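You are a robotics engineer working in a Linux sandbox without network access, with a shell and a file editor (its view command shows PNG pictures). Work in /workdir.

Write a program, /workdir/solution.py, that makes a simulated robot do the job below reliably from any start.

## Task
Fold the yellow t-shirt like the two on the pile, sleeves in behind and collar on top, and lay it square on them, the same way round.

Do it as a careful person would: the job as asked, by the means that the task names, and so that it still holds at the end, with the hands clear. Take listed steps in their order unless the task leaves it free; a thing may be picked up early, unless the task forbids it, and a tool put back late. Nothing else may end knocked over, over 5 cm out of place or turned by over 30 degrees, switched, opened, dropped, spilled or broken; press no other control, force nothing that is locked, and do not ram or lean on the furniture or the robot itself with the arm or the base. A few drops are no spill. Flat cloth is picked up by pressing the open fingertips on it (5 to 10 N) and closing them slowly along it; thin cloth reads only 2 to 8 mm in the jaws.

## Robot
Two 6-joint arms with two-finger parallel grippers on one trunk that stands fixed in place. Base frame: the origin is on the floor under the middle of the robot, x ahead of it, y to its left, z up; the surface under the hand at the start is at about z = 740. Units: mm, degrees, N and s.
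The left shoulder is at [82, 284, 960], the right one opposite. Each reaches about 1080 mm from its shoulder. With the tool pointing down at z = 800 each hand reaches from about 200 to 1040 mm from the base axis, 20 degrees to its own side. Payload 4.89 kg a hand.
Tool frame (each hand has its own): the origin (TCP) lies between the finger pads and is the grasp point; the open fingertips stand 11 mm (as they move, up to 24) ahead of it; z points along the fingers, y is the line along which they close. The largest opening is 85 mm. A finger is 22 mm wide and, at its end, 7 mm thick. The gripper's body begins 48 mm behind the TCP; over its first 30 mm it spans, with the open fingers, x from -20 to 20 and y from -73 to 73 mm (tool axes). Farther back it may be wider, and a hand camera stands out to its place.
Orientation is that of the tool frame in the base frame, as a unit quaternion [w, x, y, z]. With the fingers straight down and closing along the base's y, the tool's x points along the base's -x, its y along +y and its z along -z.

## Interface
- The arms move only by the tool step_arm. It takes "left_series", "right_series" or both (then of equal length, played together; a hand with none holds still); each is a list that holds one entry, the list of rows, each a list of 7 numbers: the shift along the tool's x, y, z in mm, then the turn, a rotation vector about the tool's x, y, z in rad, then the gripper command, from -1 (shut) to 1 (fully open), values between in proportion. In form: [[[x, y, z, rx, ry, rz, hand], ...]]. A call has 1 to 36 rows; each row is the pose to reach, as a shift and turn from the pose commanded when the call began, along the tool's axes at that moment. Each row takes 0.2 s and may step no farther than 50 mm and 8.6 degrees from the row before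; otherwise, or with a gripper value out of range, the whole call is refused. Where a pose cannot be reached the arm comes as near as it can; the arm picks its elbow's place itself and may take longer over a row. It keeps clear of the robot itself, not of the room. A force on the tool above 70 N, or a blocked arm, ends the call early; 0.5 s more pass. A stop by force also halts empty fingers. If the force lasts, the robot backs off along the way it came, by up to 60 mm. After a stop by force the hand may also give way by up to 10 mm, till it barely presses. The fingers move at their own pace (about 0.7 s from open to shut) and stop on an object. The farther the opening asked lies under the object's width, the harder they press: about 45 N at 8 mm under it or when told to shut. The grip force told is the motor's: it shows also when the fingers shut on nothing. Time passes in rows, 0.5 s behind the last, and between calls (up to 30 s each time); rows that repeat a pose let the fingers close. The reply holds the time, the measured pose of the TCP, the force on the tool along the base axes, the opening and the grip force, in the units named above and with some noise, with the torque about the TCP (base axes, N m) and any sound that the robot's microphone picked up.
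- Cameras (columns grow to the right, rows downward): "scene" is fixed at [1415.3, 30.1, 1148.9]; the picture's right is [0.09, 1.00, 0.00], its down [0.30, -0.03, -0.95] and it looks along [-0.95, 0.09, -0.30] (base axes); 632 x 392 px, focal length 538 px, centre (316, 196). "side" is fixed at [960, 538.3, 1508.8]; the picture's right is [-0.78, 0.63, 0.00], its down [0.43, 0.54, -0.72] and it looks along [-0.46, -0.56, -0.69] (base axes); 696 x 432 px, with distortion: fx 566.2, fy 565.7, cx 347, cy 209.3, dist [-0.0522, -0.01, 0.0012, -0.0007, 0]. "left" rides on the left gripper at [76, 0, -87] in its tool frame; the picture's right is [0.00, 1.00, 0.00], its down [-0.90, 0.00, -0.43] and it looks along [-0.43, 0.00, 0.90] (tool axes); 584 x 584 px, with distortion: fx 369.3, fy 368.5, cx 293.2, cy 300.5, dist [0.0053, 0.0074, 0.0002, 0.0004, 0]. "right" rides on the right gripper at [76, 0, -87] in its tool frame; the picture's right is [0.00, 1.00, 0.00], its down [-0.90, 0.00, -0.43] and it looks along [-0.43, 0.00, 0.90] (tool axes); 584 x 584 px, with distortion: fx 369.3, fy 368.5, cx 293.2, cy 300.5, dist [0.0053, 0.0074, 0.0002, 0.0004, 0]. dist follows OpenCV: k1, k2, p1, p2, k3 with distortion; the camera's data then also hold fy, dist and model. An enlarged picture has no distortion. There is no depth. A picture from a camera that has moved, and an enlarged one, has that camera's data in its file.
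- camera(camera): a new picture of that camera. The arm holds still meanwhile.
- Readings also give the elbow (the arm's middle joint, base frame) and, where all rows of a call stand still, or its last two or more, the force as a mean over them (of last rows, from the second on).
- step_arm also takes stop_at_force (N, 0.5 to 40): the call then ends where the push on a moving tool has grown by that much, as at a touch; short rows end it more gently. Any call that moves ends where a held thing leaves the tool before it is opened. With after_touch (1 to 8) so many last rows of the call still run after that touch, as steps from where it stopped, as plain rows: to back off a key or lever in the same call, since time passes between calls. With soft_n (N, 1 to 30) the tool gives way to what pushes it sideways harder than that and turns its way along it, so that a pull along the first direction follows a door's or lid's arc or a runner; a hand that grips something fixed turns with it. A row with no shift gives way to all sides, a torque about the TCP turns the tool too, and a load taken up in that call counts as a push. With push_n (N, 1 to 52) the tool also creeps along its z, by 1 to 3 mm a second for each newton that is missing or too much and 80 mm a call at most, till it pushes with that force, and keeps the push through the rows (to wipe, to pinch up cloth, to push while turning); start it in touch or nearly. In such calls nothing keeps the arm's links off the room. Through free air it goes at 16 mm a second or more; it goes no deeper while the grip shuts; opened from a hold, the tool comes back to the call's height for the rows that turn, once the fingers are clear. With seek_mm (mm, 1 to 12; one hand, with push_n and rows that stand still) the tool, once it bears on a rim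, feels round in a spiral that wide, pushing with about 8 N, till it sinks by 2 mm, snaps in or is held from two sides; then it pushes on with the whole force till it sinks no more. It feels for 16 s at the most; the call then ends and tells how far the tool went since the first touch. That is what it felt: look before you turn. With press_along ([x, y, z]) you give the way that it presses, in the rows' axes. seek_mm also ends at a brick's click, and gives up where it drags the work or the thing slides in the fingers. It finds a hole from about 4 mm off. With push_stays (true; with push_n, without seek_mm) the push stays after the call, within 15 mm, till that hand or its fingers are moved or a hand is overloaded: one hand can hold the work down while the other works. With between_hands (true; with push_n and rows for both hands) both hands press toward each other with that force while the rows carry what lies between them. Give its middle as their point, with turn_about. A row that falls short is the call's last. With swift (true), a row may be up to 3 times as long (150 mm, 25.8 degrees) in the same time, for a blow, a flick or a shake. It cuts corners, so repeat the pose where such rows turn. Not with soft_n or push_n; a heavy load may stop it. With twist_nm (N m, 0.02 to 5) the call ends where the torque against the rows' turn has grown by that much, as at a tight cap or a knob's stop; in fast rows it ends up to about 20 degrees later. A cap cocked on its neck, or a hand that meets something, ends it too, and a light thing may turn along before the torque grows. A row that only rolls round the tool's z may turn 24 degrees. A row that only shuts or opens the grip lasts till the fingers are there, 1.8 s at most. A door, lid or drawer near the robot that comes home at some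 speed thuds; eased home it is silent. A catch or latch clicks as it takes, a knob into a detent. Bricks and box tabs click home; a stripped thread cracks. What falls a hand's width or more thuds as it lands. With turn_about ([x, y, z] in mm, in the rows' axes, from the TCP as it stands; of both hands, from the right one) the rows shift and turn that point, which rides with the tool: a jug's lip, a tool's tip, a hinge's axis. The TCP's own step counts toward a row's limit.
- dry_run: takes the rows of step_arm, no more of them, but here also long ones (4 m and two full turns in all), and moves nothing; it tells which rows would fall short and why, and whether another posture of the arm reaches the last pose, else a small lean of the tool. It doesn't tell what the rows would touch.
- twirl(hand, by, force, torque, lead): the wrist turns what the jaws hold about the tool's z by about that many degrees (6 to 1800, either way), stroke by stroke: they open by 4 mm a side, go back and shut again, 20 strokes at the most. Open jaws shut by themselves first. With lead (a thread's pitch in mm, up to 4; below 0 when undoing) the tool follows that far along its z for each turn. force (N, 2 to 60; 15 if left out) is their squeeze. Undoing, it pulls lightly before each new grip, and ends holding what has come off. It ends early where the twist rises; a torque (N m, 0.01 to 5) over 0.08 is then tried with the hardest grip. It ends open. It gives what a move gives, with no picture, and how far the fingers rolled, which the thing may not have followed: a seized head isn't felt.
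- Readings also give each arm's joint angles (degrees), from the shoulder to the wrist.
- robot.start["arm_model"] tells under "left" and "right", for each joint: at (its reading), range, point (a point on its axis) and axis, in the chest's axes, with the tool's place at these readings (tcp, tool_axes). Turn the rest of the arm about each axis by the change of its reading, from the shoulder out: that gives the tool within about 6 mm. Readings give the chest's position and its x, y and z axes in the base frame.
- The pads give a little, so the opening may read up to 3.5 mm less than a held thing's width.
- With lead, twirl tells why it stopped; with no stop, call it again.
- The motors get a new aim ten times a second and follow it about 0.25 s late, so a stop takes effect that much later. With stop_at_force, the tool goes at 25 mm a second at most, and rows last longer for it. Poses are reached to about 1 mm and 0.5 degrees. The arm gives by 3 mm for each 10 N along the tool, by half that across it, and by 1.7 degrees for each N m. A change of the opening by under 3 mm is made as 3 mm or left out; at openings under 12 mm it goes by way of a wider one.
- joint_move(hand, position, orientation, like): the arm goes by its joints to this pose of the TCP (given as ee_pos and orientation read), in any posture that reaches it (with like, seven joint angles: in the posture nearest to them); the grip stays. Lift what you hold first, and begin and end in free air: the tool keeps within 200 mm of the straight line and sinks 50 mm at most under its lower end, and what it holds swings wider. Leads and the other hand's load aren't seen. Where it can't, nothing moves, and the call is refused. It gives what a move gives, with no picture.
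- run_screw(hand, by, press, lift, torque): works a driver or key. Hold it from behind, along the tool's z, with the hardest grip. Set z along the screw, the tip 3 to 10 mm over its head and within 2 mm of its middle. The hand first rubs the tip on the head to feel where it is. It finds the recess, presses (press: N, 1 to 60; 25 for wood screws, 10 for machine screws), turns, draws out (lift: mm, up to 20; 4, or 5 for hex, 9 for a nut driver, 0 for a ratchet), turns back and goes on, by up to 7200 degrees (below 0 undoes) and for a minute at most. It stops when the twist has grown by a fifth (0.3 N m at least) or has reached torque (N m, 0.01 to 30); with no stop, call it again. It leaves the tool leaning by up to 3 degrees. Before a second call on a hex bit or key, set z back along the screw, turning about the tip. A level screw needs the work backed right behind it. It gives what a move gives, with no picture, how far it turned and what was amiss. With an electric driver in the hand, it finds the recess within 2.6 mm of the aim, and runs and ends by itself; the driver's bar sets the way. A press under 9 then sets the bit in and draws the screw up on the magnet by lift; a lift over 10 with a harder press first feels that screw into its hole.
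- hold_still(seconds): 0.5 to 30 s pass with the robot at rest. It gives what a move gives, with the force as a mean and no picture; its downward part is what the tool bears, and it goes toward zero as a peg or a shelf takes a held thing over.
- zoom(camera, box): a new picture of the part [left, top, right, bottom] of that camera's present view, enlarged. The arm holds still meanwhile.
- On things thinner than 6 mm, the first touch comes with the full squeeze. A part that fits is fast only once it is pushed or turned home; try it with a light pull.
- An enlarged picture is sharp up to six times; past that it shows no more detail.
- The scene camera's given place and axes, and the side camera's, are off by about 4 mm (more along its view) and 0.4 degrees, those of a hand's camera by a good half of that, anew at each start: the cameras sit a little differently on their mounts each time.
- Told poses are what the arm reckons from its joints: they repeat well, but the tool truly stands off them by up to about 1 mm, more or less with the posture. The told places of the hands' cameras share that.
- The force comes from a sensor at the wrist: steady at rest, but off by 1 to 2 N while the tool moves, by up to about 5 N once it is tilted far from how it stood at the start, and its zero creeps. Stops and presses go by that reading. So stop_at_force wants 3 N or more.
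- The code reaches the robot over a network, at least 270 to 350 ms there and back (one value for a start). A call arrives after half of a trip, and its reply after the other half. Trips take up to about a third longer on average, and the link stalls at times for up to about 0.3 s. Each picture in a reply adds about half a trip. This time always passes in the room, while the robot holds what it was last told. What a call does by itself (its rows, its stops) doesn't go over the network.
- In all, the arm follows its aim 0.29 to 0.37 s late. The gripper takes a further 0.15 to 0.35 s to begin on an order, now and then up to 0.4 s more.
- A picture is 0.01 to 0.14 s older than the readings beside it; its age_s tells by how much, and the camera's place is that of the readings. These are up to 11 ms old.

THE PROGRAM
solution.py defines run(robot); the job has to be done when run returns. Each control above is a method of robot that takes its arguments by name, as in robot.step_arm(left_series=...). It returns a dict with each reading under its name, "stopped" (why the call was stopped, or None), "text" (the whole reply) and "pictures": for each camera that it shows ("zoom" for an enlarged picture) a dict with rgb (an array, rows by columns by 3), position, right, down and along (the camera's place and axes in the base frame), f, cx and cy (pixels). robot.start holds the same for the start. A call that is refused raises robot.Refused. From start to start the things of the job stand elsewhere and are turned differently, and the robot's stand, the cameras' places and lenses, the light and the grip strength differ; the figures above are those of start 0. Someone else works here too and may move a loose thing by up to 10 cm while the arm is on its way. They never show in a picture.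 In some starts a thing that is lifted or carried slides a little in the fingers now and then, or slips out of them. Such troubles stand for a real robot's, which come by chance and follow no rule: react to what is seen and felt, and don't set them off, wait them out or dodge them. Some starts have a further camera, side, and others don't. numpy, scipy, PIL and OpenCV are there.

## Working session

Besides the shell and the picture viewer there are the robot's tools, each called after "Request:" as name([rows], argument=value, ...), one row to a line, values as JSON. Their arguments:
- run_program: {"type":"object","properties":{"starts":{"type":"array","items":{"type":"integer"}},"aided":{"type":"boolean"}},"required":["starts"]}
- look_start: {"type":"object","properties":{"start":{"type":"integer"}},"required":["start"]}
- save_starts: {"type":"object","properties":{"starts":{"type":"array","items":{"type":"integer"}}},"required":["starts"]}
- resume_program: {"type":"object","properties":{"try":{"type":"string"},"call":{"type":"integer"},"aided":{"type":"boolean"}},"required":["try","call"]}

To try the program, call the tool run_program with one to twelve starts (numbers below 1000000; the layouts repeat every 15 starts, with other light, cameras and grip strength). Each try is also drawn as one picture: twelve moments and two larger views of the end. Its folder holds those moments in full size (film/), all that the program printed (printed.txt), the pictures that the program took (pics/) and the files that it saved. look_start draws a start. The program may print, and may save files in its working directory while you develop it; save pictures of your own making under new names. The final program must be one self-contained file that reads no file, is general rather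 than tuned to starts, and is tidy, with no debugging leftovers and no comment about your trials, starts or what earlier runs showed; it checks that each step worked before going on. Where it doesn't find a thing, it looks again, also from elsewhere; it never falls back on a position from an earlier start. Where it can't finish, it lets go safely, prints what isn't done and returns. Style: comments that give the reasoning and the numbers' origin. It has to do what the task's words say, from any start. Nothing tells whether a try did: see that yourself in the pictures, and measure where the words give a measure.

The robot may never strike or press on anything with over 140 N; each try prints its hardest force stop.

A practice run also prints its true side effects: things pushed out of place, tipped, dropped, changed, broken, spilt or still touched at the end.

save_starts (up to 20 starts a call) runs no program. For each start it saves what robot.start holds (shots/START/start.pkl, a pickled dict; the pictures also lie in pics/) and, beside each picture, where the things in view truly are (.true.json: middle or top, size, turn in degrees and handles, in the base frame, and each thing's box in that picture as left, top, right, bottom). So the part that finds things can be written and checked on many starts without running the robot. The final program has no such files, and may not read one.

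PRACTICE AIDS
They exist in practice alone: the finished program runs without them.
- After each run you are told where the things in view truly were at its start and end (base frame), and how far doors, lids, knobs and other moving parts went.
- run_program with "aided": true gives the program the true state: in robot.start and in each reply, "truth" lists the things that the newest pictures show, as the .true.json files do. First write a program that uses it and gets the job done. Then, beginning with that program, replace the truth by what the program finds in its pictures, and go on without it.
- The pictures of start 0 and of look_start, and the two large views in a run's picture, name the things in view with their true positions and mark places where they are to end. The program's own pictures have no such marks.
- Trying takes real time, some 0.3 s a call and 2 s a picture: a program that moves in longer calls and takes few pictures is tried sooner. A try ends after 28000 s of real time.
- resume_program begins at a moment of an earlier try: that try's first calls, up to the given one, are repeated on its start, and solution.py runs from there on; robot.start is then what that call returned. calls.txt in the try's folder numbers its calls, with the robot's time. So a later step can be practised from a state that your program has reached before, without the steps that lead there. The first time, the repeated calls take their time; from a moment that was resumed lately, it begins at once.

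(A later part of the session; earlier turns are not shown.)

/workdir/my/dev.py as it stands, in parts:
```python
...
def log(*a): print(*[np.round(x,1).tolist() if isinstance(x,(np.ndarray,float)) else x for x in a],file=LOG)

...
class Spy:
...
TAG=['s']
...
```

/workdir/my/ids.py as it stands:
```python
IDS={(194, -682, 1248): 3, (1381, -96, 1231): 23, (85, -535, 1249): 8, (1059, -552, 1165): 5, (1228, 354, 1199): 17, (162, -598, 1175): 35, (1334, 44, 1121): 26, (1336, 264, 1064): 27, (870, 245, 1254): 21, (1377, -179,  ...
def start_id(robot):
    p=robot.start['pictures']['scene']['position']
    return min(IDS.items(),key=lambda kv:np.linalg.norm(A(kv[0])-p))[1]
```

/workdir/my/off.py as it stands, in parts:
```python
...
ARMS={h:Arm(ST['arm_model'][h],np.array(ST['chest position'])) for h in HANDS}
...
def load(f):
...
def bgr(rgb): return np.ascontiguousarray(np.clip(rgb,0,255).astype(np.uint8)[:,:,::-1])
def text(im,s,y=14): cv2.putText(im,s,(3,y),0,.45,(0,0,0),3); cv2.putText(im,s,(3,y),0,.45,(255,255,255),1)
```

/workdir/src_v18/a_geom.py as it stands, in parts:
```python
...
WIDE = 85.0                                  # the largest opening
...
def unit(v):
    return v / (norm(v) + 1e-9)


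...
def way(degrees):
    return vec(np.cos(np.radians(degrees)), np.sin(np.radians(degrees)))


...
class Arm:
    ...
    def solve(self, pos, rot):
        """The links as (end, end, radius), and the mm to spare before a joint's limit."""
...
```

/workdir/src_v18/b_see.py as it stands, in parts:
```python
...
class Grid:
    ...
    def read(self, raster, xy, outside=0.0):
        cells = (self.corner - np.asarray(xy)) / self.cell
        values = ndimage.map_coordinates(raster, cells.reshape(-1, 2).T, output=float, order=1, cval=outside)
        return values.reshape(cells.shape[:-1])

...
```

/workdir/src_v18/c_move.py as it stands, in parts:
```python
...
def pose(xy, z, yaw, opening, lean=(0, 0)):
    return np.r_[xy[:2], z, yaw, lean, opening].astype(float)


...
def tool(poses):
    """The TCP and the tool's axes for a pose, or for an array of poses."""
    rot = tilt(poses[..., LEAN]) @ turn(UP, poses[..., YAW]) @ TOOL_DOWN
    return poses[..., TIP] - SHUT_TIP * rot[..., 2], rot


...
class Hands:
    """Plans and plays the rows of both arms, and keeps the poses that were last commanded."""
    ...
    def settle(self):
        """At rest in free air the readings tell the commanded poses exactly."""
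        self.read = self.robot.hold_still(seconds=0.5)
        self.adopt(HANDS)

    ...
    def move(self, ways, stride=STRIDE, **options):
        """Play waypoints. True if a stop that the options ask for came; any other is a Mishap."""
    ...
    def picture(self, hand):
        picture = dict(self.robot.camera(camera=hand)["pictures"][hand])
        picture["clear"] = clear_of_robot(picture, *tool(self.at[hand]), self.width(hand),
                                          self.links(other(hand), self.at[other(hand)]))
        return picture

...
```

```bash
cd /workdir; ls runs/015_start6 runs/015_start6/pics runs/005_start6 runs/005_start6/pics | tr '\n' ' '; cat runs/015_start6/log.txt | cut -c1-200; cat runs/015_start6/printed.txt; cat runs/015_start6/calls.txt | tr '\n' ';'; ls my/*.py | tr '\n' ' '
```

```text
runs/005_start6: calls.txt film film.png log.txt p01_room.pkl p02_room.pkl p03_room.pkl p04_room.pkl p05_room.pkl p06_room.pkl pics printed.txt solution.py  runs/005_start6/pics: 000_left.json 000_left.png 000_right.json 000_right.png 000_scene.json 000_scene.png 000_side.json 000_side.png 003_left.json 003_left.png 006_left.json 006_left.png 008_left.json 008_left.png 012_right.json 012_right.png 014_right.json 014_right.png 016_right.json 016_right.png  runs/015_start6: calls.txt film film.png log.txt p01_s.pkl pics printed.txt solution.py  runs/015_start6/pics: 000_left.json 000_left.png 000_right.json 000_right.png 000_scene.json 000_scene.png 000_side.json 000_side.png 004_right.json 004_right.png MISHAP a pose is out of reach
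x a pose is out of reach
MISHAP a pose is out of reach
x a pose is out of reach
t=3.9 #1 real=3 | r15 [522, -642, 1009] F=[-0.6, 1.5, 2.7] w=85.1 
pic p01_s #3 {'own_corners': [[636.0, -306.0, 742.0], [650.0, -287.0, 741.0], [600.0, -204.0, 741.0], [691.0, -395.0, 743.0]], 'neck': [593.0, -345.0, 741.0], 'top_z': 809.0, 'lies_open': 0.27}
MISHAP a pose is out of reach
x a pose is out of reach
1 3.9 s step_arm;2 5.2 s hold_still;3 5.5 s camera;my/core1.py my/d1.py my/d10.py my/d11.py my/d12.py my/d13.py my/d14.py my/d15.py my/d16.py my/d17.py my/d18.py my/d19.py my/d2.py my/d20.py my/d21.py my/d22.py my/d23.py my/d24.py my/d25.py my/d26.py my/d3.py my/d4.py my/d5.py my/d6.py my/d7.py my/d8.py my/d9.py my/dev.py my/e0.py my/e1.py my/e10.py my/e11.py my/e12.py my/e13.py my/e14.py my/e15.py my/e16.py my/e17.py my/e18.py my/e2.py my/e3.py my/e4.py my/e7.py my/e8.py my/e9.py my/ed.py my/fake.py my/fake2.py my/fitkin.py my/fitkin2.py my/fv.py my/ids.py my/kin.py my/lg.py my/lib0.py my/model.py my/montage.py my/off.py my/off2.py my/ortho0.py my/osheet.py my/pk.py my/res.py my/res2.py my/rs.py my/sh.py my/sheet.py my/t1.py my/t2.py my/t3.py my/t4.py my/t5.py my/t6.py my/t7.py my/t8.py my/t9.py my/trace.py my/x8.py my/zs.py 
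```

View /workdir/runs/014_start6/film.png

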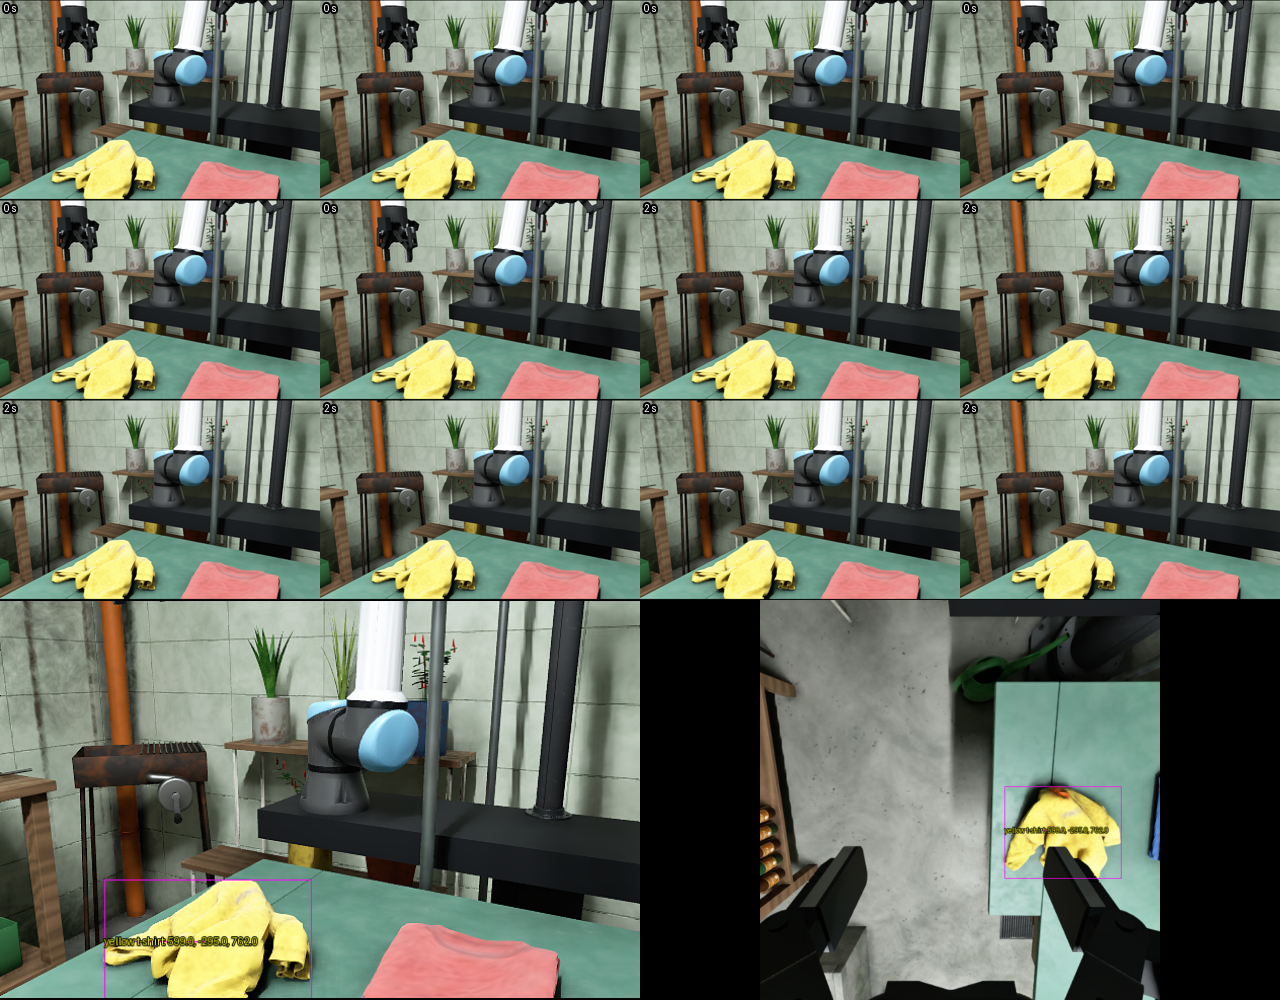

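```bash
cd /workdir; cat my/dev.py | head -70; cat my/mk.sh; cat my/e0.py; cat my/e18.py | head -50
```

```text
# ======================= dev harness
import time, pickle, traceback
LOG=open('log.txt','a',buffering=1)
def log(*a): print(*[np.round(x,1).tolist() if isinstance(x,(np.ndarray,float)) else x for x in a],file=LOG)

class TimeUp(BaseException): pass
class Spy:
    def __init__(s,robot,limit):
        s.r=robot; s.start=robot.start; s.Refused=robot.Refused; s.n=0; s.t=robot.start.get('t',0); s.limit=limit; s.y=None; s.pile=None; s.calls=0; s.t0=time.time(); s.note(robot.start)
    def note(s,r):
        for t in r.get('truth',[]) or []:
            if 'yellow' in t['name']: s.y=t
            if 'red' in t['name']: s.pile=t
    def step_arm(s,**k):
        if s.t>s.limit: raise TimeUp()
        t0=time.time(); r=s.r.step_arm(**k); s.t=r['t']; s.calls+=1
        m=f"t={r['t']:.1f} #{s.calls} real={time.time()-t0:.0f}"
        for h in HANDS:
            if h+'_series' in k: m+=f" | {h[0]}{len(k[h+'_series'][0])} {np.round(r[h+'_ee_pos']).astype(int).tolist()} F={r[h+'_contact_force']} w={r[h+'_grip_width']}"
        log(m,(r['stopped'] or '')[:90]); return r
    def hold_still(s,**k):
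        s.calls+=1; r=s.r.hold_still(**k); s.t=r['t']; return r
    def camera(s,**k):
        s.calls+=1; r=s.r.camera(**k); s.note(r); return r
    def __getattr__(s,n): return getattr(s.r,n)
TAG=['s']
_pic=Hands.picture
def _picture(self,hand):
    p=_pic(self,hand); s=self.robot; s.n+=1
    name=f'p{s.n:02d}_{TAG[0]}'
    pickle.dump({'pic':{**p,'rgb':cv2.imencode('.png',p['rgb'])[1],'clear':cv2.imencode('.png',p['clear'])[1].ravel()},'truth':s.y,'pile':s.pile,'t':s.t},open(name+'.pkl','wb'))
    if s.y: log('pic',name,f'#{s.calls}',{k:s.y.get(k) for k in('own_corners','neck','top_z','lies_open')})
    else: log('pic',name,f'#{s.calls}')
    return p
Hands.picture=_picture
#!/bin/bash
cd /workdir; cat src/[a-z]_*.py > solution.py
if [ -n "$1" ]; then cat my/dev.py my/model.py my/res.py my/res2.py my/trace.py >> solution.py; sed 's/A(kv\[0\])/np.array(kv[0])/' my/ids.py >> solution.py; cat my/$1.py >> solution.py; fi
_pp=Job.push_pile
def pp(s,direction,travel,half):
    distance=travel@direction
    try: return _pp(s,direction,travel,half)
    except GiveUp:
        H=s.hands; touch=s.pile.frame.origin-(half+RIM/2+11)*direction
        log('PUSHFAIL',np.round(touch),round(bearing(direction)),round(distance))
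        for hand,flip in itertools.product(HANDS,(0,180)):
            low=[H.pinch_pose(hand,touch+run*direction,s.level+1.5,bearing(direction)+flip,WIDE,16*direction) for run in(-32,distance,distance-32)]
            log('PF',hand,flip,[None if q is None else np.round([q[YAW],q[LEAN]@direction,q[LEAN]@left_of(direction)]).tolist() for q in low])
            if all(q is not None for q in low):
                w=[altered(low[0],z=s.level+150),*low,altered(low[-1],z=s.level+150)]
                log('PF rows',[H.rows({hand:w[:k]}) is not None for k in range(1,6)],H.strain(hand,w))
        raise
Job.push_pile=pp
def run(robot):
    try: _run(Spy(robot,900))
    except TimeUp: log('time up')
    except Exception: log(traceback.format_exc())
TURN={15,19,22}; HEAP={28,23}; SID=[0]
_ifu=Job.is_face_up
def ifu(s,c,h):
    r=_ifu(s,c,h); log('face_up',r,bearing(h.frame.axis))
    return (not r) if SID[0] in TURN and r is not None else r
Job.is_face_up=ifu
_oo=Job.open_out
def oo(s):
    if SID[0] in HEAP:
        TAG[0]='o'; s.drag(s.see_shirt(),[])
    r=_oo(s)
    if SID[0] in TURN: raise TimeUp()
    return r
Job.open_out=oo
def run(robot):
    p=np.array(robot.start['pictures']['scene']['position'])
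    SID[0]=sid=next((v for k,v in IDS.items() if np.linalg.norm(np.array(k)-p)<3),-1); log('start',sid,TUNE)
    try: _run(Spy(robot,460))
    except TimeUp: log('time up')
    except Exception: log(traceback.format_exc())
```

```bash
cd /workdir; cat my/fake.py my/fake2.py my/off2.py my/ff.sh my/f2.sh; cat my/trace.py
```

```text
"""kinematic stand-in for smoke tests; the shirt is a scripted polygon"""
import pickle,sys,os,numpy as np,cv2,json,glob
from scipy.spatial.transform import Rotation as Ro
EDGE={0:(80,255),1:(-370,265),2:(-70,215),3:(-170,300),4:(-220,260),5:(30,200),7:(330,210),8:(-170,290),9:(-230,295),10:(20,200),11:(30,205),12:(-120,245),13:(330,200),14:(40,205)}
HP={0:(801,66,839,-186,-93),1:(752,-403,778,-673,-74),2:(703,-82,740,-361,-90),3:(844,-177,880,-485,-69),4:(794,-222,828,-521,-88),5:(708,26,791,-253,-112),7:(733,359,750,60,-90),8:(842,-171,807,-482,-105),9:(836,-206,840,-520,-90),10:(743,20,766,-286,-95),11:(736,29,746,-256,-82),12:(759,-105,808,-429,-114),13:(696,330,749,60,-64),14:(774,52,777,-283,-72)}
HEAP=[(135,40),(135,-20),(85,-55),(40,-115),(-35,-135),(-38,-85),(30,-72),(-40,-70),(-135,-70),(-140,-20),(-110,15),(-50,15),(-90,45),(-55,62),(-15,50),(-70,125),(-45,145),(30,105)]
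LAY1=[(0,210),(35,215),(45,165),(290,155),(290,-155),(45,-165),(35,-215),(0,-210)]
FLAT=[(0,155),(240,158),(310,210),(370,170),(418,55),(398,0),(418,-55),(370,-170),(310,-210),(240,-158),(0,-155)]
TOP=[(418,55),(398,0),(418,-55)]; RF=[(370,-170),(310,-210),(240,-158),(0,-155)]; LF=[(0,92),(200,97),(395,88)]
STEPS=[[(0,60),(15,152),(150,100),(395,88)]+TOP+RF,LF+TOP+RF,LF+TOP+[(395,-88),(150,-100),(15,-152),(0,-60)],LF+TOP+[(395,-88),(200,-97),(0,-92)],[(190,95),(395,88)]+TOP+[(395,-88),(190,-95)]]
class Fake:
    class Refused(Exception): pass
    def __init__(s,n):
        s.start=pickle.load(open(f'/workdir/shots/{n}/start.pkl','rb')); s.L=n%15; s.t=0; s.stage=0
        s.p={h:np.array(s.start[h+'_ee_pos']) for h in('left','right')}; s.R={h:Ro.from_quat(np.roll(s.start[h+'_orientation'],-1)).as_matrix() for h in s.p}; s.w={h:85. for h in s.p}
        s.poly=np.array(HEAP)+HP[s.L][:2]; s.frame=None; s.pile=np.array(HP[s.L][2:4],float)
    def rd(s,st=None):
        r={'t':s.t,'stopped':st,'text':''}
        for h in s.p: r.update({h+'_ee_pos':s.p[h].tolist(),h+'_orientation':np.roll(Ro.from_matrix(s.R[h]).as_quat(),1).tolist(),h+'_grip_width':max(4,round(s.w[h],1)),h+'_contact_force':[0,0,0]})
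        d=(s.p['right']-s.p['left']); T=max(0,np.linalg.norm(d)-(430 if s.stage==0 else 285))*.1*(s.w['left']<1); r['left_contact_force']=(T*d/np.linalg.norm(d)).tolist(); r['right_contact_force']=(-T*d/np.linalg.norm(d)).tolist()
        return r
    def hold_still(s,seconds): s.t+=seconds+.4; return s.rd()
    def step_arm(s,left_series=None,right_series=None,stop_at_force=None,**k):
        S={h:np.array(x[0]) for h,x in(('left',left_series),('right',right_series)) if x}; p0=dict(s.p); R0=dict(s.R); s.t+=.85
        for a in S.values():
            assert 1<=len(a)<=36; b=np.vstack([np.zeros(7),a]); assert np.linalg.norm(np.diff(b[:,:3],axis=0),axis=1).max()<=50
            assert np.degrees((Ro.from_rotvec(b[:-1,3:6]).inv()*Ro.from_rotvec(b[1:,3:6])).magnitude()).max()<=8.6
        for i in range(len(a)):
            s.t+=.2; pl=dict(s.p); w0=s.w[list(S)[0]]; was=all(w<1 for w in s.w.values()); prev=(s.p['left']+s.p['right'])/2
            for h,a in S.items(): s.p[h]=p0[h]+R0[h]@a[i,:3]; s.R[h]=R0[h]@Ro.from_rotvec(a[i,3:6]).as_matrix(); s.w[h]=(a[i,6]+1)*42.5
            mid=(s.p['left']+s.p['right'])/2
            if was and mid[2]>1000: s.hi=mid
            if hasattr(s,'nolay'): pass
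            elif was and s.w['left']>1 and 2<=s.stage<6:
                s.stage+=2-s.stage%2; o,v,d=s.frame; s.poly=np.array([o+v*x+d*y for x,y in STEPS[s.stage-3]])
            elif was and s.w['left']>1:
                s.stage+=1; d=(s.p['left']-s.p['right'])[:2]; d/=np.linalg.norm(d); v=np.array([-d[1],d[0]])
                if s.stage<3:
                    v*=np.sign(v@(s.hi-mid)[:2]); s.poly=np.array([mid[:2]+v*(x-15)+d*y for x,y in(LAY1 if s.stage==1 else FLAT)]); s.frame=(mid[:2]-15*v,v,np.array([-v[1],v[0]]))
                else:
                    v=s.frame[1] if s.stage==7 else -v*np.sign(-v[0]); d=np.array([-v[1],v[0]]); mid=sum(s.p[h]+24*s.R[h][:,2] for h in s.p)/2
                    s.poly=np.array([mid[:2]+v*(x-(345 if s.stage==7 else 345))+d*y for x,y in STEPS[4]])
                    if s.stage==8: s.z=795
            elif len(S)==1 and w0<1 and s.w[h]>1 and s.stage>=2:
                s.stage+=1; o,v,d=s.frame; s.poly=np.array([o+v*x+d*y for x,y in STEPS[s.stage-3]])
            if len(S)==1 and stop_at_force==25:
                mv=(s.p[h]-pl[h])[:2]; go=(i>0)*min(np.linalg.norm(mv),max(0,np.linalg.norm((s.p[h]-p0[h])[:2])-30)); mv*=go/(np.linalg.norm(mv)+1e-9); s.pile=s.pile+mv
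                if s.stage>=8: s.poly=s.poly+mv
            if stop_at_force and stop_at_force<5:
                if len(S)==2 and np.linalg.norm(s.p['left']-s.p['right'])>(410 if s.stage==0 else 288): return s.rd('force')
                if len(S)==1:
                    h=list(S)[0]; z=782 if np.linalg.norm(s.p[h][:2]-HP[s.L][2:4])<90 else 740
                    if s.p[h][2]-11<z: s.p[h][2]=z+11; return s.rd('force')
        return s.rd()
    def camera(s,camera):
        if camera=='scene': return {'pictures':{'scene':{'rgb':np.zeros((4,4,3),'u1')}}}
        R=s.R[camera]; P=dict(position=s.p[camera]+R@[76,0,-87],right=R[:,1],down=R@[-.902,0,-.432],along=R@[-.432,0,.902],f=369.,cx=292.,cy=292.)
        im=np.zeros((584,584,3),np.uint8)+110
        def poly(q,z,c,line=False):
            q=np.array(q,float); q=np.vstack([np.linspace(a,b,30) for a,b in zip(q,np.roll(q,-1,0))]); X=np.c_[q,np.full(len(q),z)]-P['position']; d=np.maximum(X@P['along'],20)
            u=(np.c_[292+369*X@P['right']/d,292+369*X@P['down']/d]*8).astype(np.int32)
            cv2.polylines(im,[u],False,c,2,8,3) if line else cv2.fillPoly(im,[u],c,8,3)
        ye,xe=EDGE[s.L]; poly([(xe,ye),(xe+270,ye),(xe+270,ye+130),(xe+820,ye+130),(xe+820,ye-1200),(xe,ye-1200)],740,(130,170,145))
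        a=np.radians(HP[s.L][4]+90); v=np.array([np.cos(a),np.sin(a)]); u=np.array([-v[1],v[0]]); c=s.pile
        poly([c+i*114*v+j*94*u for i,j in((1,1),(1,-1),(-1,-1),(-1,1))],776,(230,100,90)); poly([c+95*v+45*u,c+65*v,c+95*v-45*u],776,(170,70,60),True)
        poly(s.poly,getattr(s,'z',744),(250,230,100)); P['rgb']=im; s.t+=.5
        if s.stage>=8: poly([s.poly.mean(0)-60*v+20*np.array([np.cos(a),np.sin(a)]) for a in np.arange(0,6.2,.5)],795,(250,150,60))
        r={'pictures':{camera:P}}
        if s.stage>1:
            o,v,d=s.frame; r['truth']=[{'name':'yellow t-shirt','own_corners':[[*(o+v*x+d*y),745] for x,y in((0,155),(0,-155),(310,-210),(310,210))],'neck':[*(o+v*388),745]}]
        return r
if __name__=='__main__':
    os.makedirs('/tmp/fk',exist_ok=True); os.chdir('/tmp/fk'); src=open('/workdir/solution.py').read()
    import time
    for n in map(int,sys.argv[1].split(',')):
        os.system('rm -f /tmp/fk/*'); G={'__name__':'sol'}; exec(compile(src,'/workdir/solution.py','exec'),G); f=Fake(n); t0=time.time(); G['run'](f)
        print('== start',n,'sim',round(f.t),'cpu',round(time.time()-t0,1))
        if os.path.exists('log.txt'): print(''.join(l[:200]+('\n' if len(l)>200 else '') for l in open('log.txt') if len(sys.argv)>2 or not l.startswith(('t=','pic'))),end='')
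"""kinematic stand-in for smoke tests; the shirt is a scripted polygon"""
import pickle,sys,os,numpy as np,cv2,json,glob
from scipy.spatial.transform import Rotation as Ro
EDGE={0:(80,255),1:(-370,265),2:(-70,215),3:(-170,300),4:(-220,260),5:(30,200),7:(330,210),8:(-170,290),9:(-230,295),10:(20,200),11:(30,205),12:(-120,245),13:(330,200),14:(40,205)}
HP={0:(801,66,839,-186,-93),1:(752,-403,778,-673,-74),2:(703,-82,740,-361,-90),3:(844,-177,880,-485,-69),4:(794,-222,828,-521,-88),5:(708,26,791,-253,-112),7:(733,359,750,60,-90),8:(842,-171,807,-482,-105),9:(836,-206,840,-520,-90),10:(743,20,766,-286,-95),11:(736,29,746,-256,-82),12:(759,-105,808,-429,-114),13:(696,330,749,60,-64),14:(774,52,777,-283,-72)}
HEAP=[(135,40),(135,-20),(85,-55),(40,-115),(-35,-135),(-38,-85),(30,-72),(-40,-70),(-135,-70),(-140,-20),(-110,15),(-50,15),(-90,45),(-55,62),(-15,50),(-70,125),(-45,145),(30,105)]
LAY1=[(0,210),(35,215),(45,165),(290,155),(290,-155),(45,-165),(35,-215),(0,-210)]
FLAT=[(0,155),(240,158),(310,210),(370,170),(418,55),(398,0),(418,-55),(370,-170),(310,-210),(240,-158),(0,-155)]
TOP=[(418,55),(398,0),(418,-55)]; RF=[(370,-170),(310,-210),(240,-158),(0,-155)]; LF=[(0,92),(200,97),(395,88)]
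STEPS=[[(0,60),(15,152),(150,100),(395,88)]+TOP+RF,LF+TOP+RF,LF+TOP+[(395,-88),(150,-100),(15,-152),(0,-60)],LF+TOP+[(395,-88),(200,-97),(0,-92)],[(190,95),(395,88)]+TOP+[(395,-88),(190,-95)]]
class Fake:
    class Refused(Exception): pass
    def __init__(s,n):
        s.start=pickle.load(open(f'/workdir/shots/{n}/start.pkl','rb')); s.L=n%15; s.t=0; s.stage=0
        s.p={h:np.array(s.start[h+'_ee_pos']) for h in('left','right')}; s.R={h:Ro.from_quat(np.roll(s.start[h+'_orientation'],-1)).as_matrix() for h in s.p}; s.w={h:85. for h in s.p}
        s.poly=np.array(HEAP)+HP[s.L][:2]; s.frame=None; s.pile=np.array(HP[s.L][2:4],float)
    def rd(s,st=None):
        r={'t':s.t,'stopped':st,'text':''}
        for h in s.p: r.update({h+'_ee_pos':s.p[h].tolist(),h+'_orientation':np.roll(Ro.from_matrix(s.R[h]).as_quat(),1).tolist(),h+'_grip_width':max(4,round(s.w[h],1)),h+'_contact_force':[0,0,0]})
        d=(s.p['right']-s.p['left']); T=max(0,np.linalg.norm(d)-(430 if s.stage==0 else 285))*.1*(s.w['left']<1); r['left_contact_force']=(T*d/np.linalg.norm(d)).tolist(); r['right_contact_force']=(-T*d/np.linalg.norm(d)).tolist()
        return r
    def hold_still(s,seconds): s.t+=seconds+.4; return s.rd()
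    def step_arm(s,left_series=None,right_series=None,stop_at_force=None,**k):
        S={h:np.array(x[0]) for h,x in(('left',left_series),('right',right_series)) if x}; p0=dict(s.p); R0=dict(s.R); s.t+=.85
        for a in S.values():
            assert 1<=len(a)<=36; b=np.vstack([np.zeros(7),a]); assert np.linalg.norm(np.diff(b[:,:3],axis=0),axis=1).max()<=50
            assert np.degrees((Ro.from_rotvec(b[:-1,3:6]).inv()*Ro.from_rotvec(b[1:,3:6])).magnitude()).max()<=8.6
        for i in range(len(a)):
            s.t+=.2; pl=dict(s.p); w0=s.w[list(S)[0]]; was=all(w<1 for w in s.w.values()); prev=(s.p['left']+s.p['right'])/2
            for h,a in S.items(): s.p[h]=p0[h]+R0[h]@a[i,:3]; s.R[h]=R0[h]@Ro.from_rotvec(a[i,3:6]).as_matrix(); s.w[h]=(a[i,6]+1)*42.5
            mid=(s.p['left']+s.p['right'])/2
            if was and mid[2]>1000: s.hi=mid
            if hasattr(s,'nolay'): pass
            elif was and s.w['left']>1 and 2<=s.stage<6:
                s.stage+=2-s.stage%2; o,v,d=s.frame; s.poly=np.array([o+v*x+d*y for x,y in STEPS[s.stage-3]])
            elif was and s.w['left']>1:
                s.stage+=1; d=(s.p['left']-s.p['right'])[:2]; d/=np.linalg.norm(d); v=np.array([-d[1],d[0]])
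                if s.stage<3:
                    v*=np.sign(v@(s.hi-mid)[:2]); s.poly=np.array([mid[:2]+v*(x-15)+d*y for x,y in(LAY1 if s.stage==1 else FLAT)]); s.frame=(mid[:2]-15*v,v,np.array([-v[1],v[0]]))
                else:
                    v=s.frame[1] if s.stage==7 else -v*np.sign(-v[0]); d=np.array([-v[1],v[0]]); mid=sum(s.p[h]+24*s.R[h][:,2] for h in s.p)/2
                    s.poly=np.array([mid[:2]+v*(x-(345 if s.stage==7 else 345))+d*y for x,y in STEPS[4]])
                    if s.stage==8: s.z=795
            elif len(S)==1 and w0<1 and s.w[h]>1 and s.stage>=2:
                s.stage+=1; o,v,d=s.frame; s.poly=np.array([o+v*x+d*y for x,y in STEPS[s.stage-3]])
            if len(S)==1 and stop_at_force==25:
                mv=(s.p[h]-pl[h])[:2]; go=(i>0)*min(np.linalg.norm(mv),max(0,np.linalg.norm((s.p[h]-p0[h])[:2])-30)); mv*=go/(np.linalg.norm(mv)+1e-9); s.pile=s.pile+mv
                if s.stage>=8: s.poly=s.poly+mv
            if stop_at_force and stop_at_force<5:
                if len(S)==2 and np.linalg.norm(s.p['left']-s.p['right'])>(410 if s.stage==0 else 288): return s.rd('force')
                if len(S)==1:
                    h=list(S)[0]; z=782 if np.linalg.norm(s.p[h][:2]-HP[s.L][2:4])<90 else 740
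                    if s.p[h][2]-11<z: s.p[h][2]=z+11; return s.rd('force')
        return s.rd()
    def camera(s,camera):
        if camera=='scene': return {'pictures':{'scene':{'rgb':np.zeros((4,4,3),'u1')}}}
        R=s.R[camera]; P=dict(position=s.p[camera]+R@[76,0,-87],right=R[:,1],down=R@[-.902,0,-.432],along=R@[-.432,0,.902],f=369.,cx=292.,cy=292.)
        im=np.zeros((584,584,3),np.uint8)+110
        def poly(q,z,c,line=False):
            q=np.array(q,float); q=np.vstack([np.linspace(a,b,30) for a,b in zip(q,np.roll(q,-1,0))]); X=np.c_[q,np.full(len(q),z)]-P['position']; d=np.maximum(X@P['along'],20)
            u=(np.c_[292+369*X@P['right']/d,292+369*X@P['down']/d]*8).astype(np.int32)
            cv2.polylines(im,[u],False,c,2,8,3) if line else cv2.fillPoly(im,[u],c,8,3)
        ye,xe=EDGE[s.L]; poly([(xe,ye),(xe+270,ye),(xe+270,ye+130),(xe+820,ye+130),(xe+820,ye-1200),(xe,ye-1200)],740,(130,170,145))
        a=np.radians(HP[s.L][4]+90); v=np.array([np.cos(a),np.sin(a)]); u=np.array([-v[1],v[0]]); c=s.pile
        poly([c+i*114*v+j*94*u for i,j in((1,1),(1,-1),(-1,-1),(-1,1))],776,(230,100,90)); poly([c+95*v+45*u,c+65*v,c+95*v-45*u],776,(170,70,60),True)
        poly(s.poly,getattr(s,'z',744),(250,230,100)); P['rgb']=im; s.t+=.5
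        if s.stage>=8: poly([s.poly.mean(0)-60*v+20*np.array([np.cos(a),np.sin(a)]) for a in np.arange(0,6.2,.5)],795,(250,150,60))
        r={'pictures':{camera:P}}
        if s.stage>1:
            o,v,d=s.frame; r['truth']=[{'name':'yellow t-shirt','own_corners':[[*(o+v*x+d*y),745] for x,y in((0,155),(0,-155),(310,-210),(310,210))],'neck':[*(o+v*388),745]}]
        return r
if __name__=='__main__':
    os.makedirs('/tmp/fk2',exist_ok=True); os.chdir('/tmp/fk2'); src=open('/workdir/solution.py').read()
    import time
    for n in map(int,sys.argv[1].split(',')):
        os.system('rm -f /tmp/fk2/*'); G={'__name__':'sol'}; exec(compile(src,'/workdir/solution.py','exec'),G); f=Fake(n); t0=time.time(); G['run'](f)
        print('== start',n,'sim',round(f.t),'cpu',round(time.time()-t0,1))
        if os.path.exists('log.txt'): print(''.join(l[:200]+('\n' if len(l)>200 else '') for l in open('log.txt') if len(sys.argv)>2 or not l.startswith(('t=','pic'))),end='')
exec(open('/workdir/my/off.py').read()); exec(open('/workdir/src/c_move.py').read()); exec(open('/workdir/src/d_job.py').read())
from fake import Fake
def mkjob(n,D=None):
    job=Job(Fake(n)); job.survey(); return job
def realjob(run,s):
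    """job with the table map and pile of a real run"""
    import re,ast
    job=mkjob(s%15); d=f'/workdir/runs/{run}_start{s:d}/' if s>9 else glob.glob(f'/workdir/runs/{run}_start*{s}/')[0]
    job.map_table([load(f)[0] for f in sorted(glob.glob(d+'p0[1-4]_s.pkl'))])
    m=re.search(r'^survey (\[.*?\]) (.*)',open(d+'log.txt').read(),re.M); b,w,l,top,lev=map(float,m[2].split()); P=job.pile
    P.frame=Frame(ast.literal_eval(m[1]),way(b)); P.width,P.length,P.top,job.level=w,l,top,lev
    return job
#!/bin/bash
cd /workdir; timeout 570 python my/fake.py $1 2>&1 | grep -v "^pull\|^snap\|^start\|^is_flat\|^hem c\|^see_\|^  \|^survey\|^The y\|^fold_s\|^fault\|^open_out" | cut -c1-110 | head -${2:-70}
#!/bin/bash
cd /workdir; sed 's#/tmp/fk#/tmp/fk2#g' my/fake.py > my/fake2.py
F='^==\|^plan_lay\|^push \|^stack\|^flaws\|GIVE\|MISH\|Error'
(timeout 560 python my/fake.py $1 2>&1 | grep "$F" | cut -c1-100 > /tmp/o1) & (timeout 560 python my/fake2.py $2 2>&1 | grep "$F" | cut -c1-100 > /tmp/o2); wait
cat /tmp/o1 /tmp/o2 | sed 's/plan_lay \([0-9]*\) \[[^]]*\]/L\1/; s/push \(.\)[a-z]* \(\[[^]]*\]\).*/P\1\2/; s/^flaws.*/ok/; s/\.0//g' | tr '\n' ' ' | sed 's/== /\n/g'; echo

# ======================= tracing
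def wrap_tag(name,tag,show=None):
    f=getattr(Job,name)
    def g(s,*a,**k):
        if tag: TAG[0]=tag
        r=f(s,*a,**k)
        if show: log(name,*show(s,r,*a))
        return r
    setattr(Job,name,g)
_mi=Mishap.__init__
def mi(s,*a): log('MISHAP',*a); _mi(s,*a)
Mishap.__init__=mi
_gi=GiveUp.__init__
def gi(s,*a): log('GIVEUP',*a); _gi(s,*a)
GiveUp.__init__=gi
def ob(c,a):
    f,w,l=c.oblong(a); return f.origin,bearing(f.axis),w,l
def truth_fit(s):
    y,p=s.hands.robot.y,s.hands.robot.pile
    if not(y and p): return ''
    F=Frame(p['centre'][:2],way(p['yaw']+90)); F=Frame(F.origin,F.axis*np.sign(F.axis@s.pile.frame.axis))
    return 'TRUE corners %s neck %s top %s pile %s %s'%(np.round(F.own(np.array(y['corners'])[:,:2])).T.astype(int).tolist(),np.round(F.own(np.array(y['neck'][:2]))).tolist(),y['top_z']-782,p['centre'][:2],p['yaw'])
wrap_tag('survey','s',lambda s,r:(s.pile.frame.origin,bearing(s.pile.frame.axis),s.pile.width,s.pile.length,s.pile.top,s.level))
wrap_tag('open_out','o',lambda s,r:(r[1].frame.origin,bearing(r[1].frame.axis),r[1].width))
wrap_tag('plan_lay',None,lambda s,r,*a:(s.hands.reserve,s.pile.frame.origin,r and (r[2].tolist(),r[3],r[4]),))
wrap_tag('is_flat',None,lambda s,r,c,h:(r,h.fault,h.width,c.area/1000,c.reach(h.frame.origin,h.frame.axis)))
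wrap_tag('fold_sides','f',lambda s,r,*a:ob(*r))
wrap_tag('fold_hem','half',lambda s,r,*a:(*ob(*r),s.hused))
wrap_tag('stack','st',lambda s,r,*a:(s.used,))
wrap_tag('see_pile',None,lambda s,r:(s.pile.frame.origin,bearing(s.pile.frame.axis)))
wrap_tag('see_stack','back',lambda s,r:(s.pile.frame.origin,bearing(s.pile.frame.axis),truth_fit(s)))
wrap_tag('return_pile',None,lambda s,r:())
wrap_tag('drag','o',lambda s,r,*a:())
_ss=Job.see_shirt
def ss(s,*a,**k): s.last=_ss(s,*a,**k); return s.last
Job.see_shirt=ss
def ext(s):
    u,v=s.pile.frame.own(s.last.edge); return np.array([u.min(),u.max(),v.min(),v.max()])
_wf=Job.worst_flaw
def wf(s):
    TAG[0]='end'; r=_wf(s); log('fault',r,ext(s),*ob(s.last,s.pile.frame.axis)[1:],truth_fit(s)); return r
Job.worst_flaw=wf
_run=run
def side(job,tag,z):
    TAG[0]=tag
    try: job.hands.look(lift(job.shirt_at,job.level+z),150,aside=vec(0,-280),hands=('right',))
    except Mishap: pass
```

```bash
cd /workdir; cat > my/e20.py <<'EOF'
def run(robot):
    spy=Spy(robot,200); H=Hands(spy); TAG[0]='rail'
    try:
        for xy,z,yaw,lean in (((560,-400),1050,90,70),((500,-400),1150,120,70),((750,-250),1150,130,70),((750,-250),1000,150,40)):
            H.move({'right':[pose(xy,z,yaw,WIDE,lean*way(yaw))]}); H.settle(); H.picture('right')
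    except Exception: log(traceback.format_exc())
EOF
my/mk.sh e20
```

```text
(no output)
```

Request:
run_program(starts=[6,21], aided=true)

```text
start 6: the program ran to its end; ended at 6 s after 3 calls; force stops 0; side effects: none; picture: runs/020_start6/film.png
truly, at the start (base frame, mm): yellow t-shirt middle [599.0, -295.0, 762.0], its own corners (two of the hem, then the upper outer ends) [[636.0, -306.0, 742.0], [650.0, -287.0, 741.0], [600.0, -204.0, 741.0], [691.0, -395.0, 743.0]], the middle of its top edge [593.0, -345.0, 741.0], 27% lying open; folded red t-shirt middle [560.0, -9.0, 771.0], turned 93.0 degrees; folded blue t-shirt middle [548.0, -15.0, 750.0], turned 91.0 degrees
truly, at the end (base frame, mm): yellow t-shirt middle [599.0, -295.0, 762.0], its own corners (two of the hem, then the upper outer ends) [[636.0, -306.0, 742.0], [650.0, -287.0, 741.0], [600.0, -204.0, 741.0], [691.0, -395.0, 743.0]], the middle of its top edge [593.0, -345.0, 741.0], 27% lying open; folded red t-shirt middle [560.0, -9.0, 771.0], turned 93.0 degrees; folded blue t-shirt middle [548.0, -15.0, 750.0], turned 91.0 degrees

start 21: the program ran to its end; ended at 6 s after 3 calls; force stops 0; side effects: none; picture: runs/020_start21/film.png
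truly, at the start (base frame, mm): yellow t-shirt middle [599.0, -295.0, 762.0], its own corners (two of the hem, then the upper outer ends) [[636.0, -306.0, 742.0], [650.0, -287.0, 741.0], [600.0, -204.0, 741.0], [691.0, -395.0, 743.0]], the middle of its top edge [593.0, -345.0, 741.0], 27% lying open; folded red t-shirt middle [560.0, -9.0, 771.0], turned 93.0 degrees; folded blue t-shirt middle [548.0, -15.0, 750.0], turned 91.0 degrees
truly, at the end (base frame, mm): yellow t-shirt middle [599.0, -295.0, 762.0], its own corners (two of the hem, then the upper outer ends) [[636.0, -306.0, 742.0], [650.0, -287.0, 741.0], [600.0, -204.0, 741.0], [691.0, -395.0, 743.0]], the middle of its top edge [593.0, -345.0, 741.0], 27% lying open; folded red t-shirt middle [560.0, -9.0, 771.0], turned 93.0 degrees; folded blue t-shirt middle [548.0, -15.0, 750.0], turned 91.0 degrees
```

```bash
cd /workdir; tail -3 runs/020_start6/log.txt | cut -c1-200; cat > my/e20.py <<'EOF'
def run(robot):
    spy=Spy(robot,200); H=Hands(spy); TAG[0]='rail'
    for xy,z,yaw,lean in (((560,-400),1050,90,70),((560,-400),1250,90,70),((620,-400),1100,100,70),((700,-330),1200,100,70),((500,-400),1000,110,45),((600,-400),1000,120,30)):
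        try:
            H.move({'right':[pose(xy,z,yaw,WIDE,lean*way(yaw))]}); H.settle(); H.picture('right')
        except Mishap: pass
EOF
my/mk.sh e20
```

```text
    raise Mishap("a pose is out of reach")
<run_path>.Mishap: a pose is out of reach
```

Request:
run_program(starts=[6], aided=true)

```text
start 6: the program ran to its end; ended at 24 s after 18 calls; force stops 0; side effects: none; picture: runs/021_start6/film.png
truly, at the start (base frame, mm): yellow t-shirt middle [599.0, -295.0, 762.0], its own corners (two of the hem, then the upper outer ends) [[636.0, -306.0, 742.0], [650.0, -287.0, 741.0], [600.0, -204.0, 741.0], [691.0, -395.0, 743.0]], the middle of its top edge [593.0, -345.0, 741.0], 27% lying open; folded red t-shirt middle [560.0, -9.0, 771.0], turned 93.0 degrees; folded blue t-shirt middle [548.0, -15.0, 750.0], turned 91.0 degrees
truly, at the end (base frame, mm): yellow t-shirt middle [599.0, -295.0, 762.0], its own corners (two of the hem, then the upper outer ends) [[636.0, -306.0, 742.0], [650.0, -287.0, 741.0], [600.0, -204.0, 741.0], [691.0, -395.0, 743.0]], the middle of its top edge [593.0, -345.0, 741.0], 27% lying open; folded red t-shirt middle [560.0, -9.0, 771.0], turned 93.0 degrees; folded blue t-shirt middle [548.0, -15.0, 750.0], turned 91.0 degrees
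```

```bash
cd /workdir; cat runs/021_start6/log.txt | cut -c1-100; python - <<'EOF'
exec(open('/workdir/my/off.py').read())
ims=[]
for f in sorted(glob.glob('/workdir/runs/021_start6/p*.pkl')):
    p=load(f)[0]; im=bgr(p['rgb']); text(im,f[-12:]+str(np.round(p['position']))); ims.append(im)
ims+=[ims[0]*0]*(-len(ims)%3); cv2.imwrite('/workdir/my/v.png',np.vstack([np.hstack(ims[i:i+3]) for i in range(0,len(ims),3)]))
EOF
```

```text
t=3.7 #1 real=3 | r14 [561, -423, 1058] F=[-1.0, -0.2, 2.7] w=85.1 
pic p01_rail #3 {'own_corners': [[636.0, -306.0, 742.0], [650.0, -287.0, 741.0], [600.0, -204.0, 741
t=7.4 #4 real=3 | r5 [559, -422, 1258] F=[-1.7, 1.0, 2.6] w=85.1 
pic p02_rail #6 {'own_corners': [[636.0, -306.0, 742.0], [650.0, -287.0, 741.0], [600.0, -204.0, 741
t=11.2 #7 real=2 | r4 [624, -423, 1108] F=[-1.2, 0.6, 3.0] w=85.1 
pic p03_rail #9 {'own_corners': [[636.0, -306.0, 742.0], [650.0, -287.0, 741.0], [600.0, -204.0, 741
t=14.7 #10 real=1 | r4 [704, -352, 1208] F=[-1.2, 0.1, 3.2] w=85.1 
pic p04_rail #12 {'own_corners': [[636.0, -306.0, 742.0], [650.0, -287.0, 741.0], [600.0, -204.0, 74
t=18.7 #13 real=2 | r6 [504, -417, 1018] F=[-0.2, 0.6, 2.4] w=85.1 
pic p05_rail #15 {'own_corners': [[636.0, -306.0, 742.0], [650.0, -287.0, 741.0], [600.0, -204.0, 74
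t=22.1 #16 real=1 | r3 [607, -411, 1021] F=[0.3, 0.7, 1.3] w=85.1 
pic p06_rail #18 {'own_corners': [[636.0, -306.0, 742.0], [650.0, -287.0, 741.0], [600.0, -204.0, 74
```

View /workdir/my/v.png

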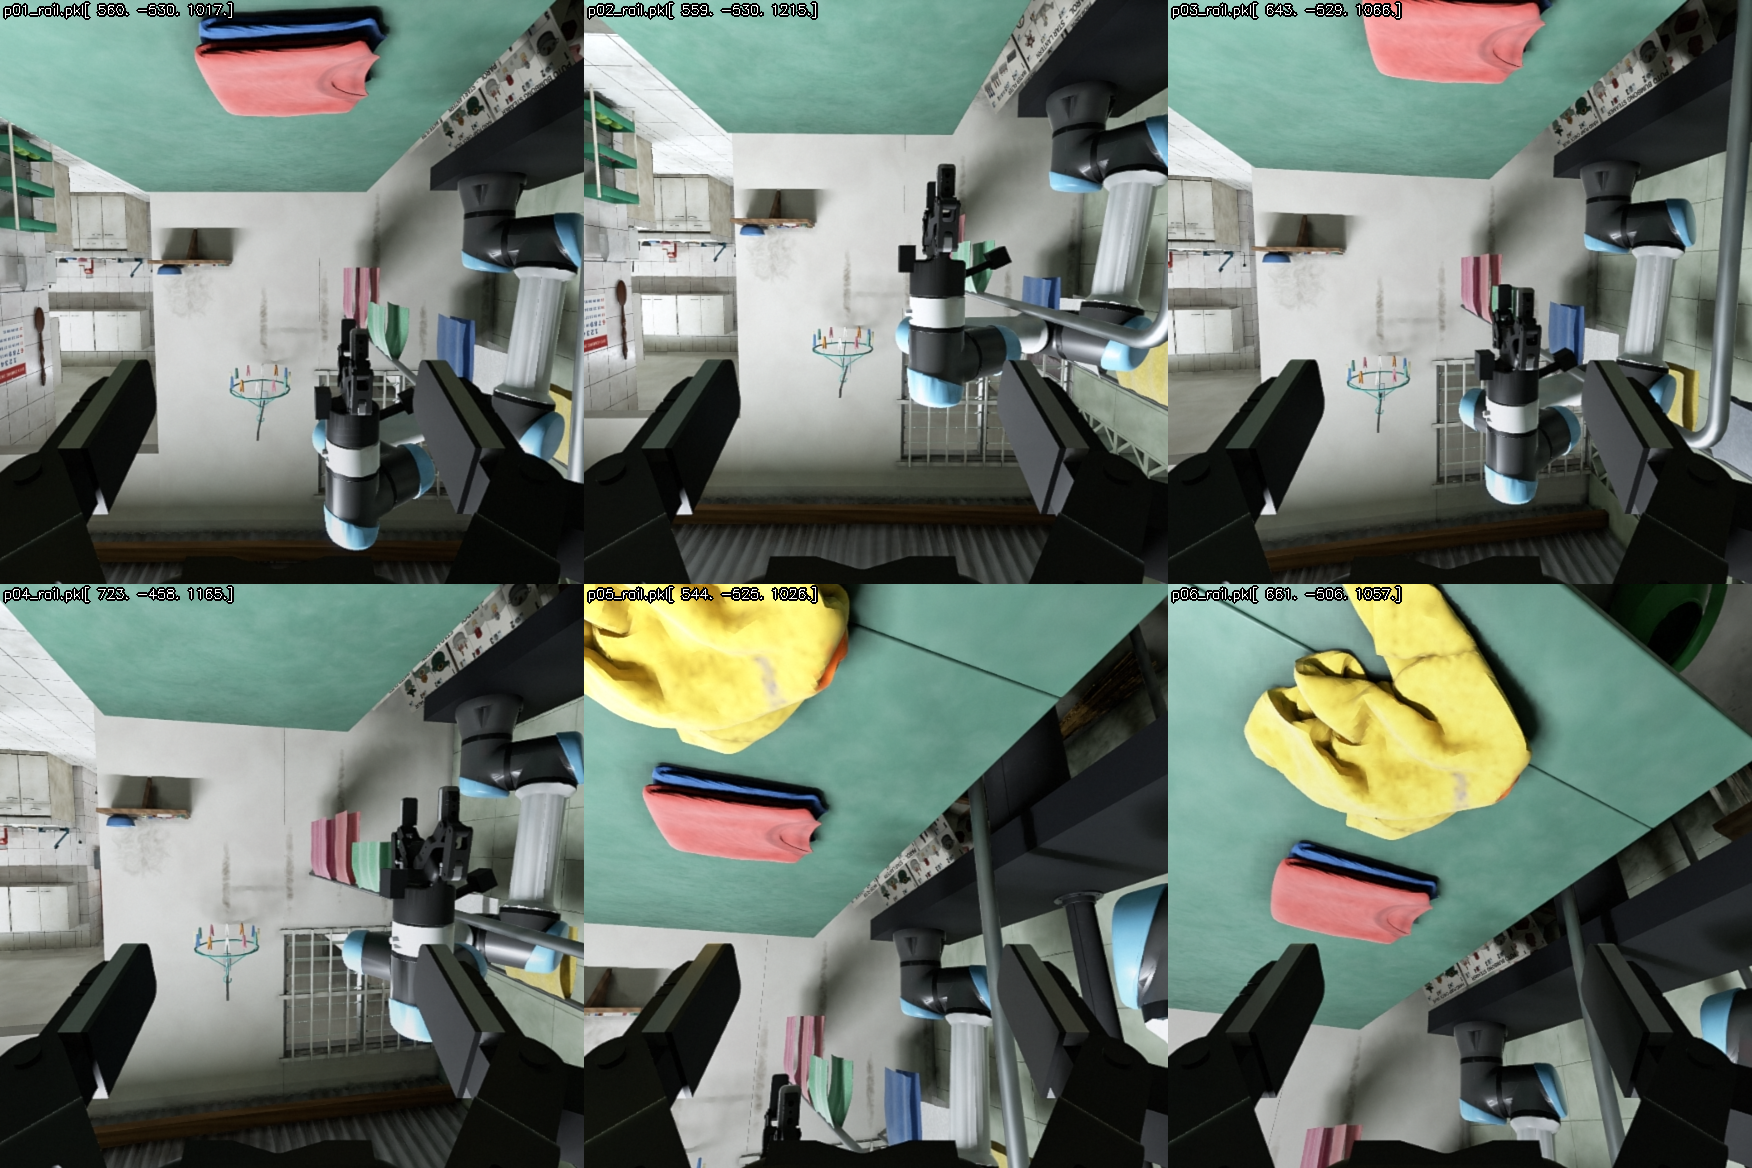

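```bash
cd /workdir; python - <<'EOF'
exec(open('/workdir/my/off.py').read()); exec(open('/workdir/src/c_move.py').read())
P=[load(f)[0] for f in sorted(glob.glob('/workdir/runs/021_start6/p*.pkl'))]
def plane(p,a,b):
    r=[p['along']+(q[0]-p['cx'])/p['f']*p['right']+(q[1]-p['cy'])/p['f']*p['down'] for q in(a,b)]; n=unit(np.cross(*r)); return n,n@p['position']
def line(obs,ax):
    A,b=zip(*[plane(P[k],a,c) for k,a,c in obs]); A=np.array(A); b=np.array(b); o=[i for i in range(3) if i!=ax]
    return [np.round(np.linalg.lstsq(A[:,o],b-A[:,ax]*t,rcond=None)[0]) for t in ((-100,300,700) if ax==1 else (800,1200))]
print('rail',line([(1,(400,297),(540,335)),(3,(470,335),(583,371)),(0,(395,360),(415,380))],1))
print('post',line([(2,(573,100),(548,410)),(4,(392,200),(425,500)),(5,(401,320),(445,560))],2))
S=pickle.load(open('/workdir/shots/6/start.pkl','rb'))
for z,l in((1082,0),(1150,-8),(1190,-13),(1250,-20)):
    L=ARMS['left'].solve(*tool(pose((470,-26),z,0,85,(l,0))))[0]; print(z,{k:np.round(L[k][1]).tolist() for k in('upper','fore','bend','wrist','camera')})
ims=[cv2.resize(bgr(P[k]['rgb'])[::-1,::-1][130:430,0:300],None,fx=2.5,fy=2.5,interpolation=cv2.INTER_CUBIC) for k in(1,3)]; cv2.imwrite('/workdir/my/v.png',np.hstack(ims))
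EOF
```

```text
rail [array([ 268., 1299.]), array([ 258., 1301.]), array([ 247., 1303.])]
post [array([ 249., -144.]), array([ 238., -130.])]
1082 {'upper': [66.0, 253.0, 1373.0], 'fore': [464.0, 141.0, 1348.0], 'bend': [388.0, 31.0, 1348.0], 'wrist': [470.0, -26.0, 1348.0], 'camera': [394.0, -26.0, 1193.0]}
1150 {'upper': [98.0, 237.0, 1364.0], 'fore': [496.0, 140.0, 1425.0], 'bend': [424.0, 28.0, 1425.0], 'wrist': [507.0, -26.0, 1414.0], 'camera': [410.0, -26.0, 1271.0]}
1190 {'upper': [127.0, 221.0, 1353.0], 'fore': [517.0, 140.0, 1469.0], 'bend': [446.0, 25.0, 1469.0], 'wrist': [530.0, -26.0, 1450.0], 'camera': [421.0, -26.0, 1315.0]}
1250 {'upper': [196.0, 186.0, 1314.0], 'fore': [546.0, 138.0, 1530.0], 'bend': [479.0, 22.0, 1530.0], 'wrist': [561.0, -26.0, 1500.0], 'camera': [437.0, -26.0, 1380.0]}
```

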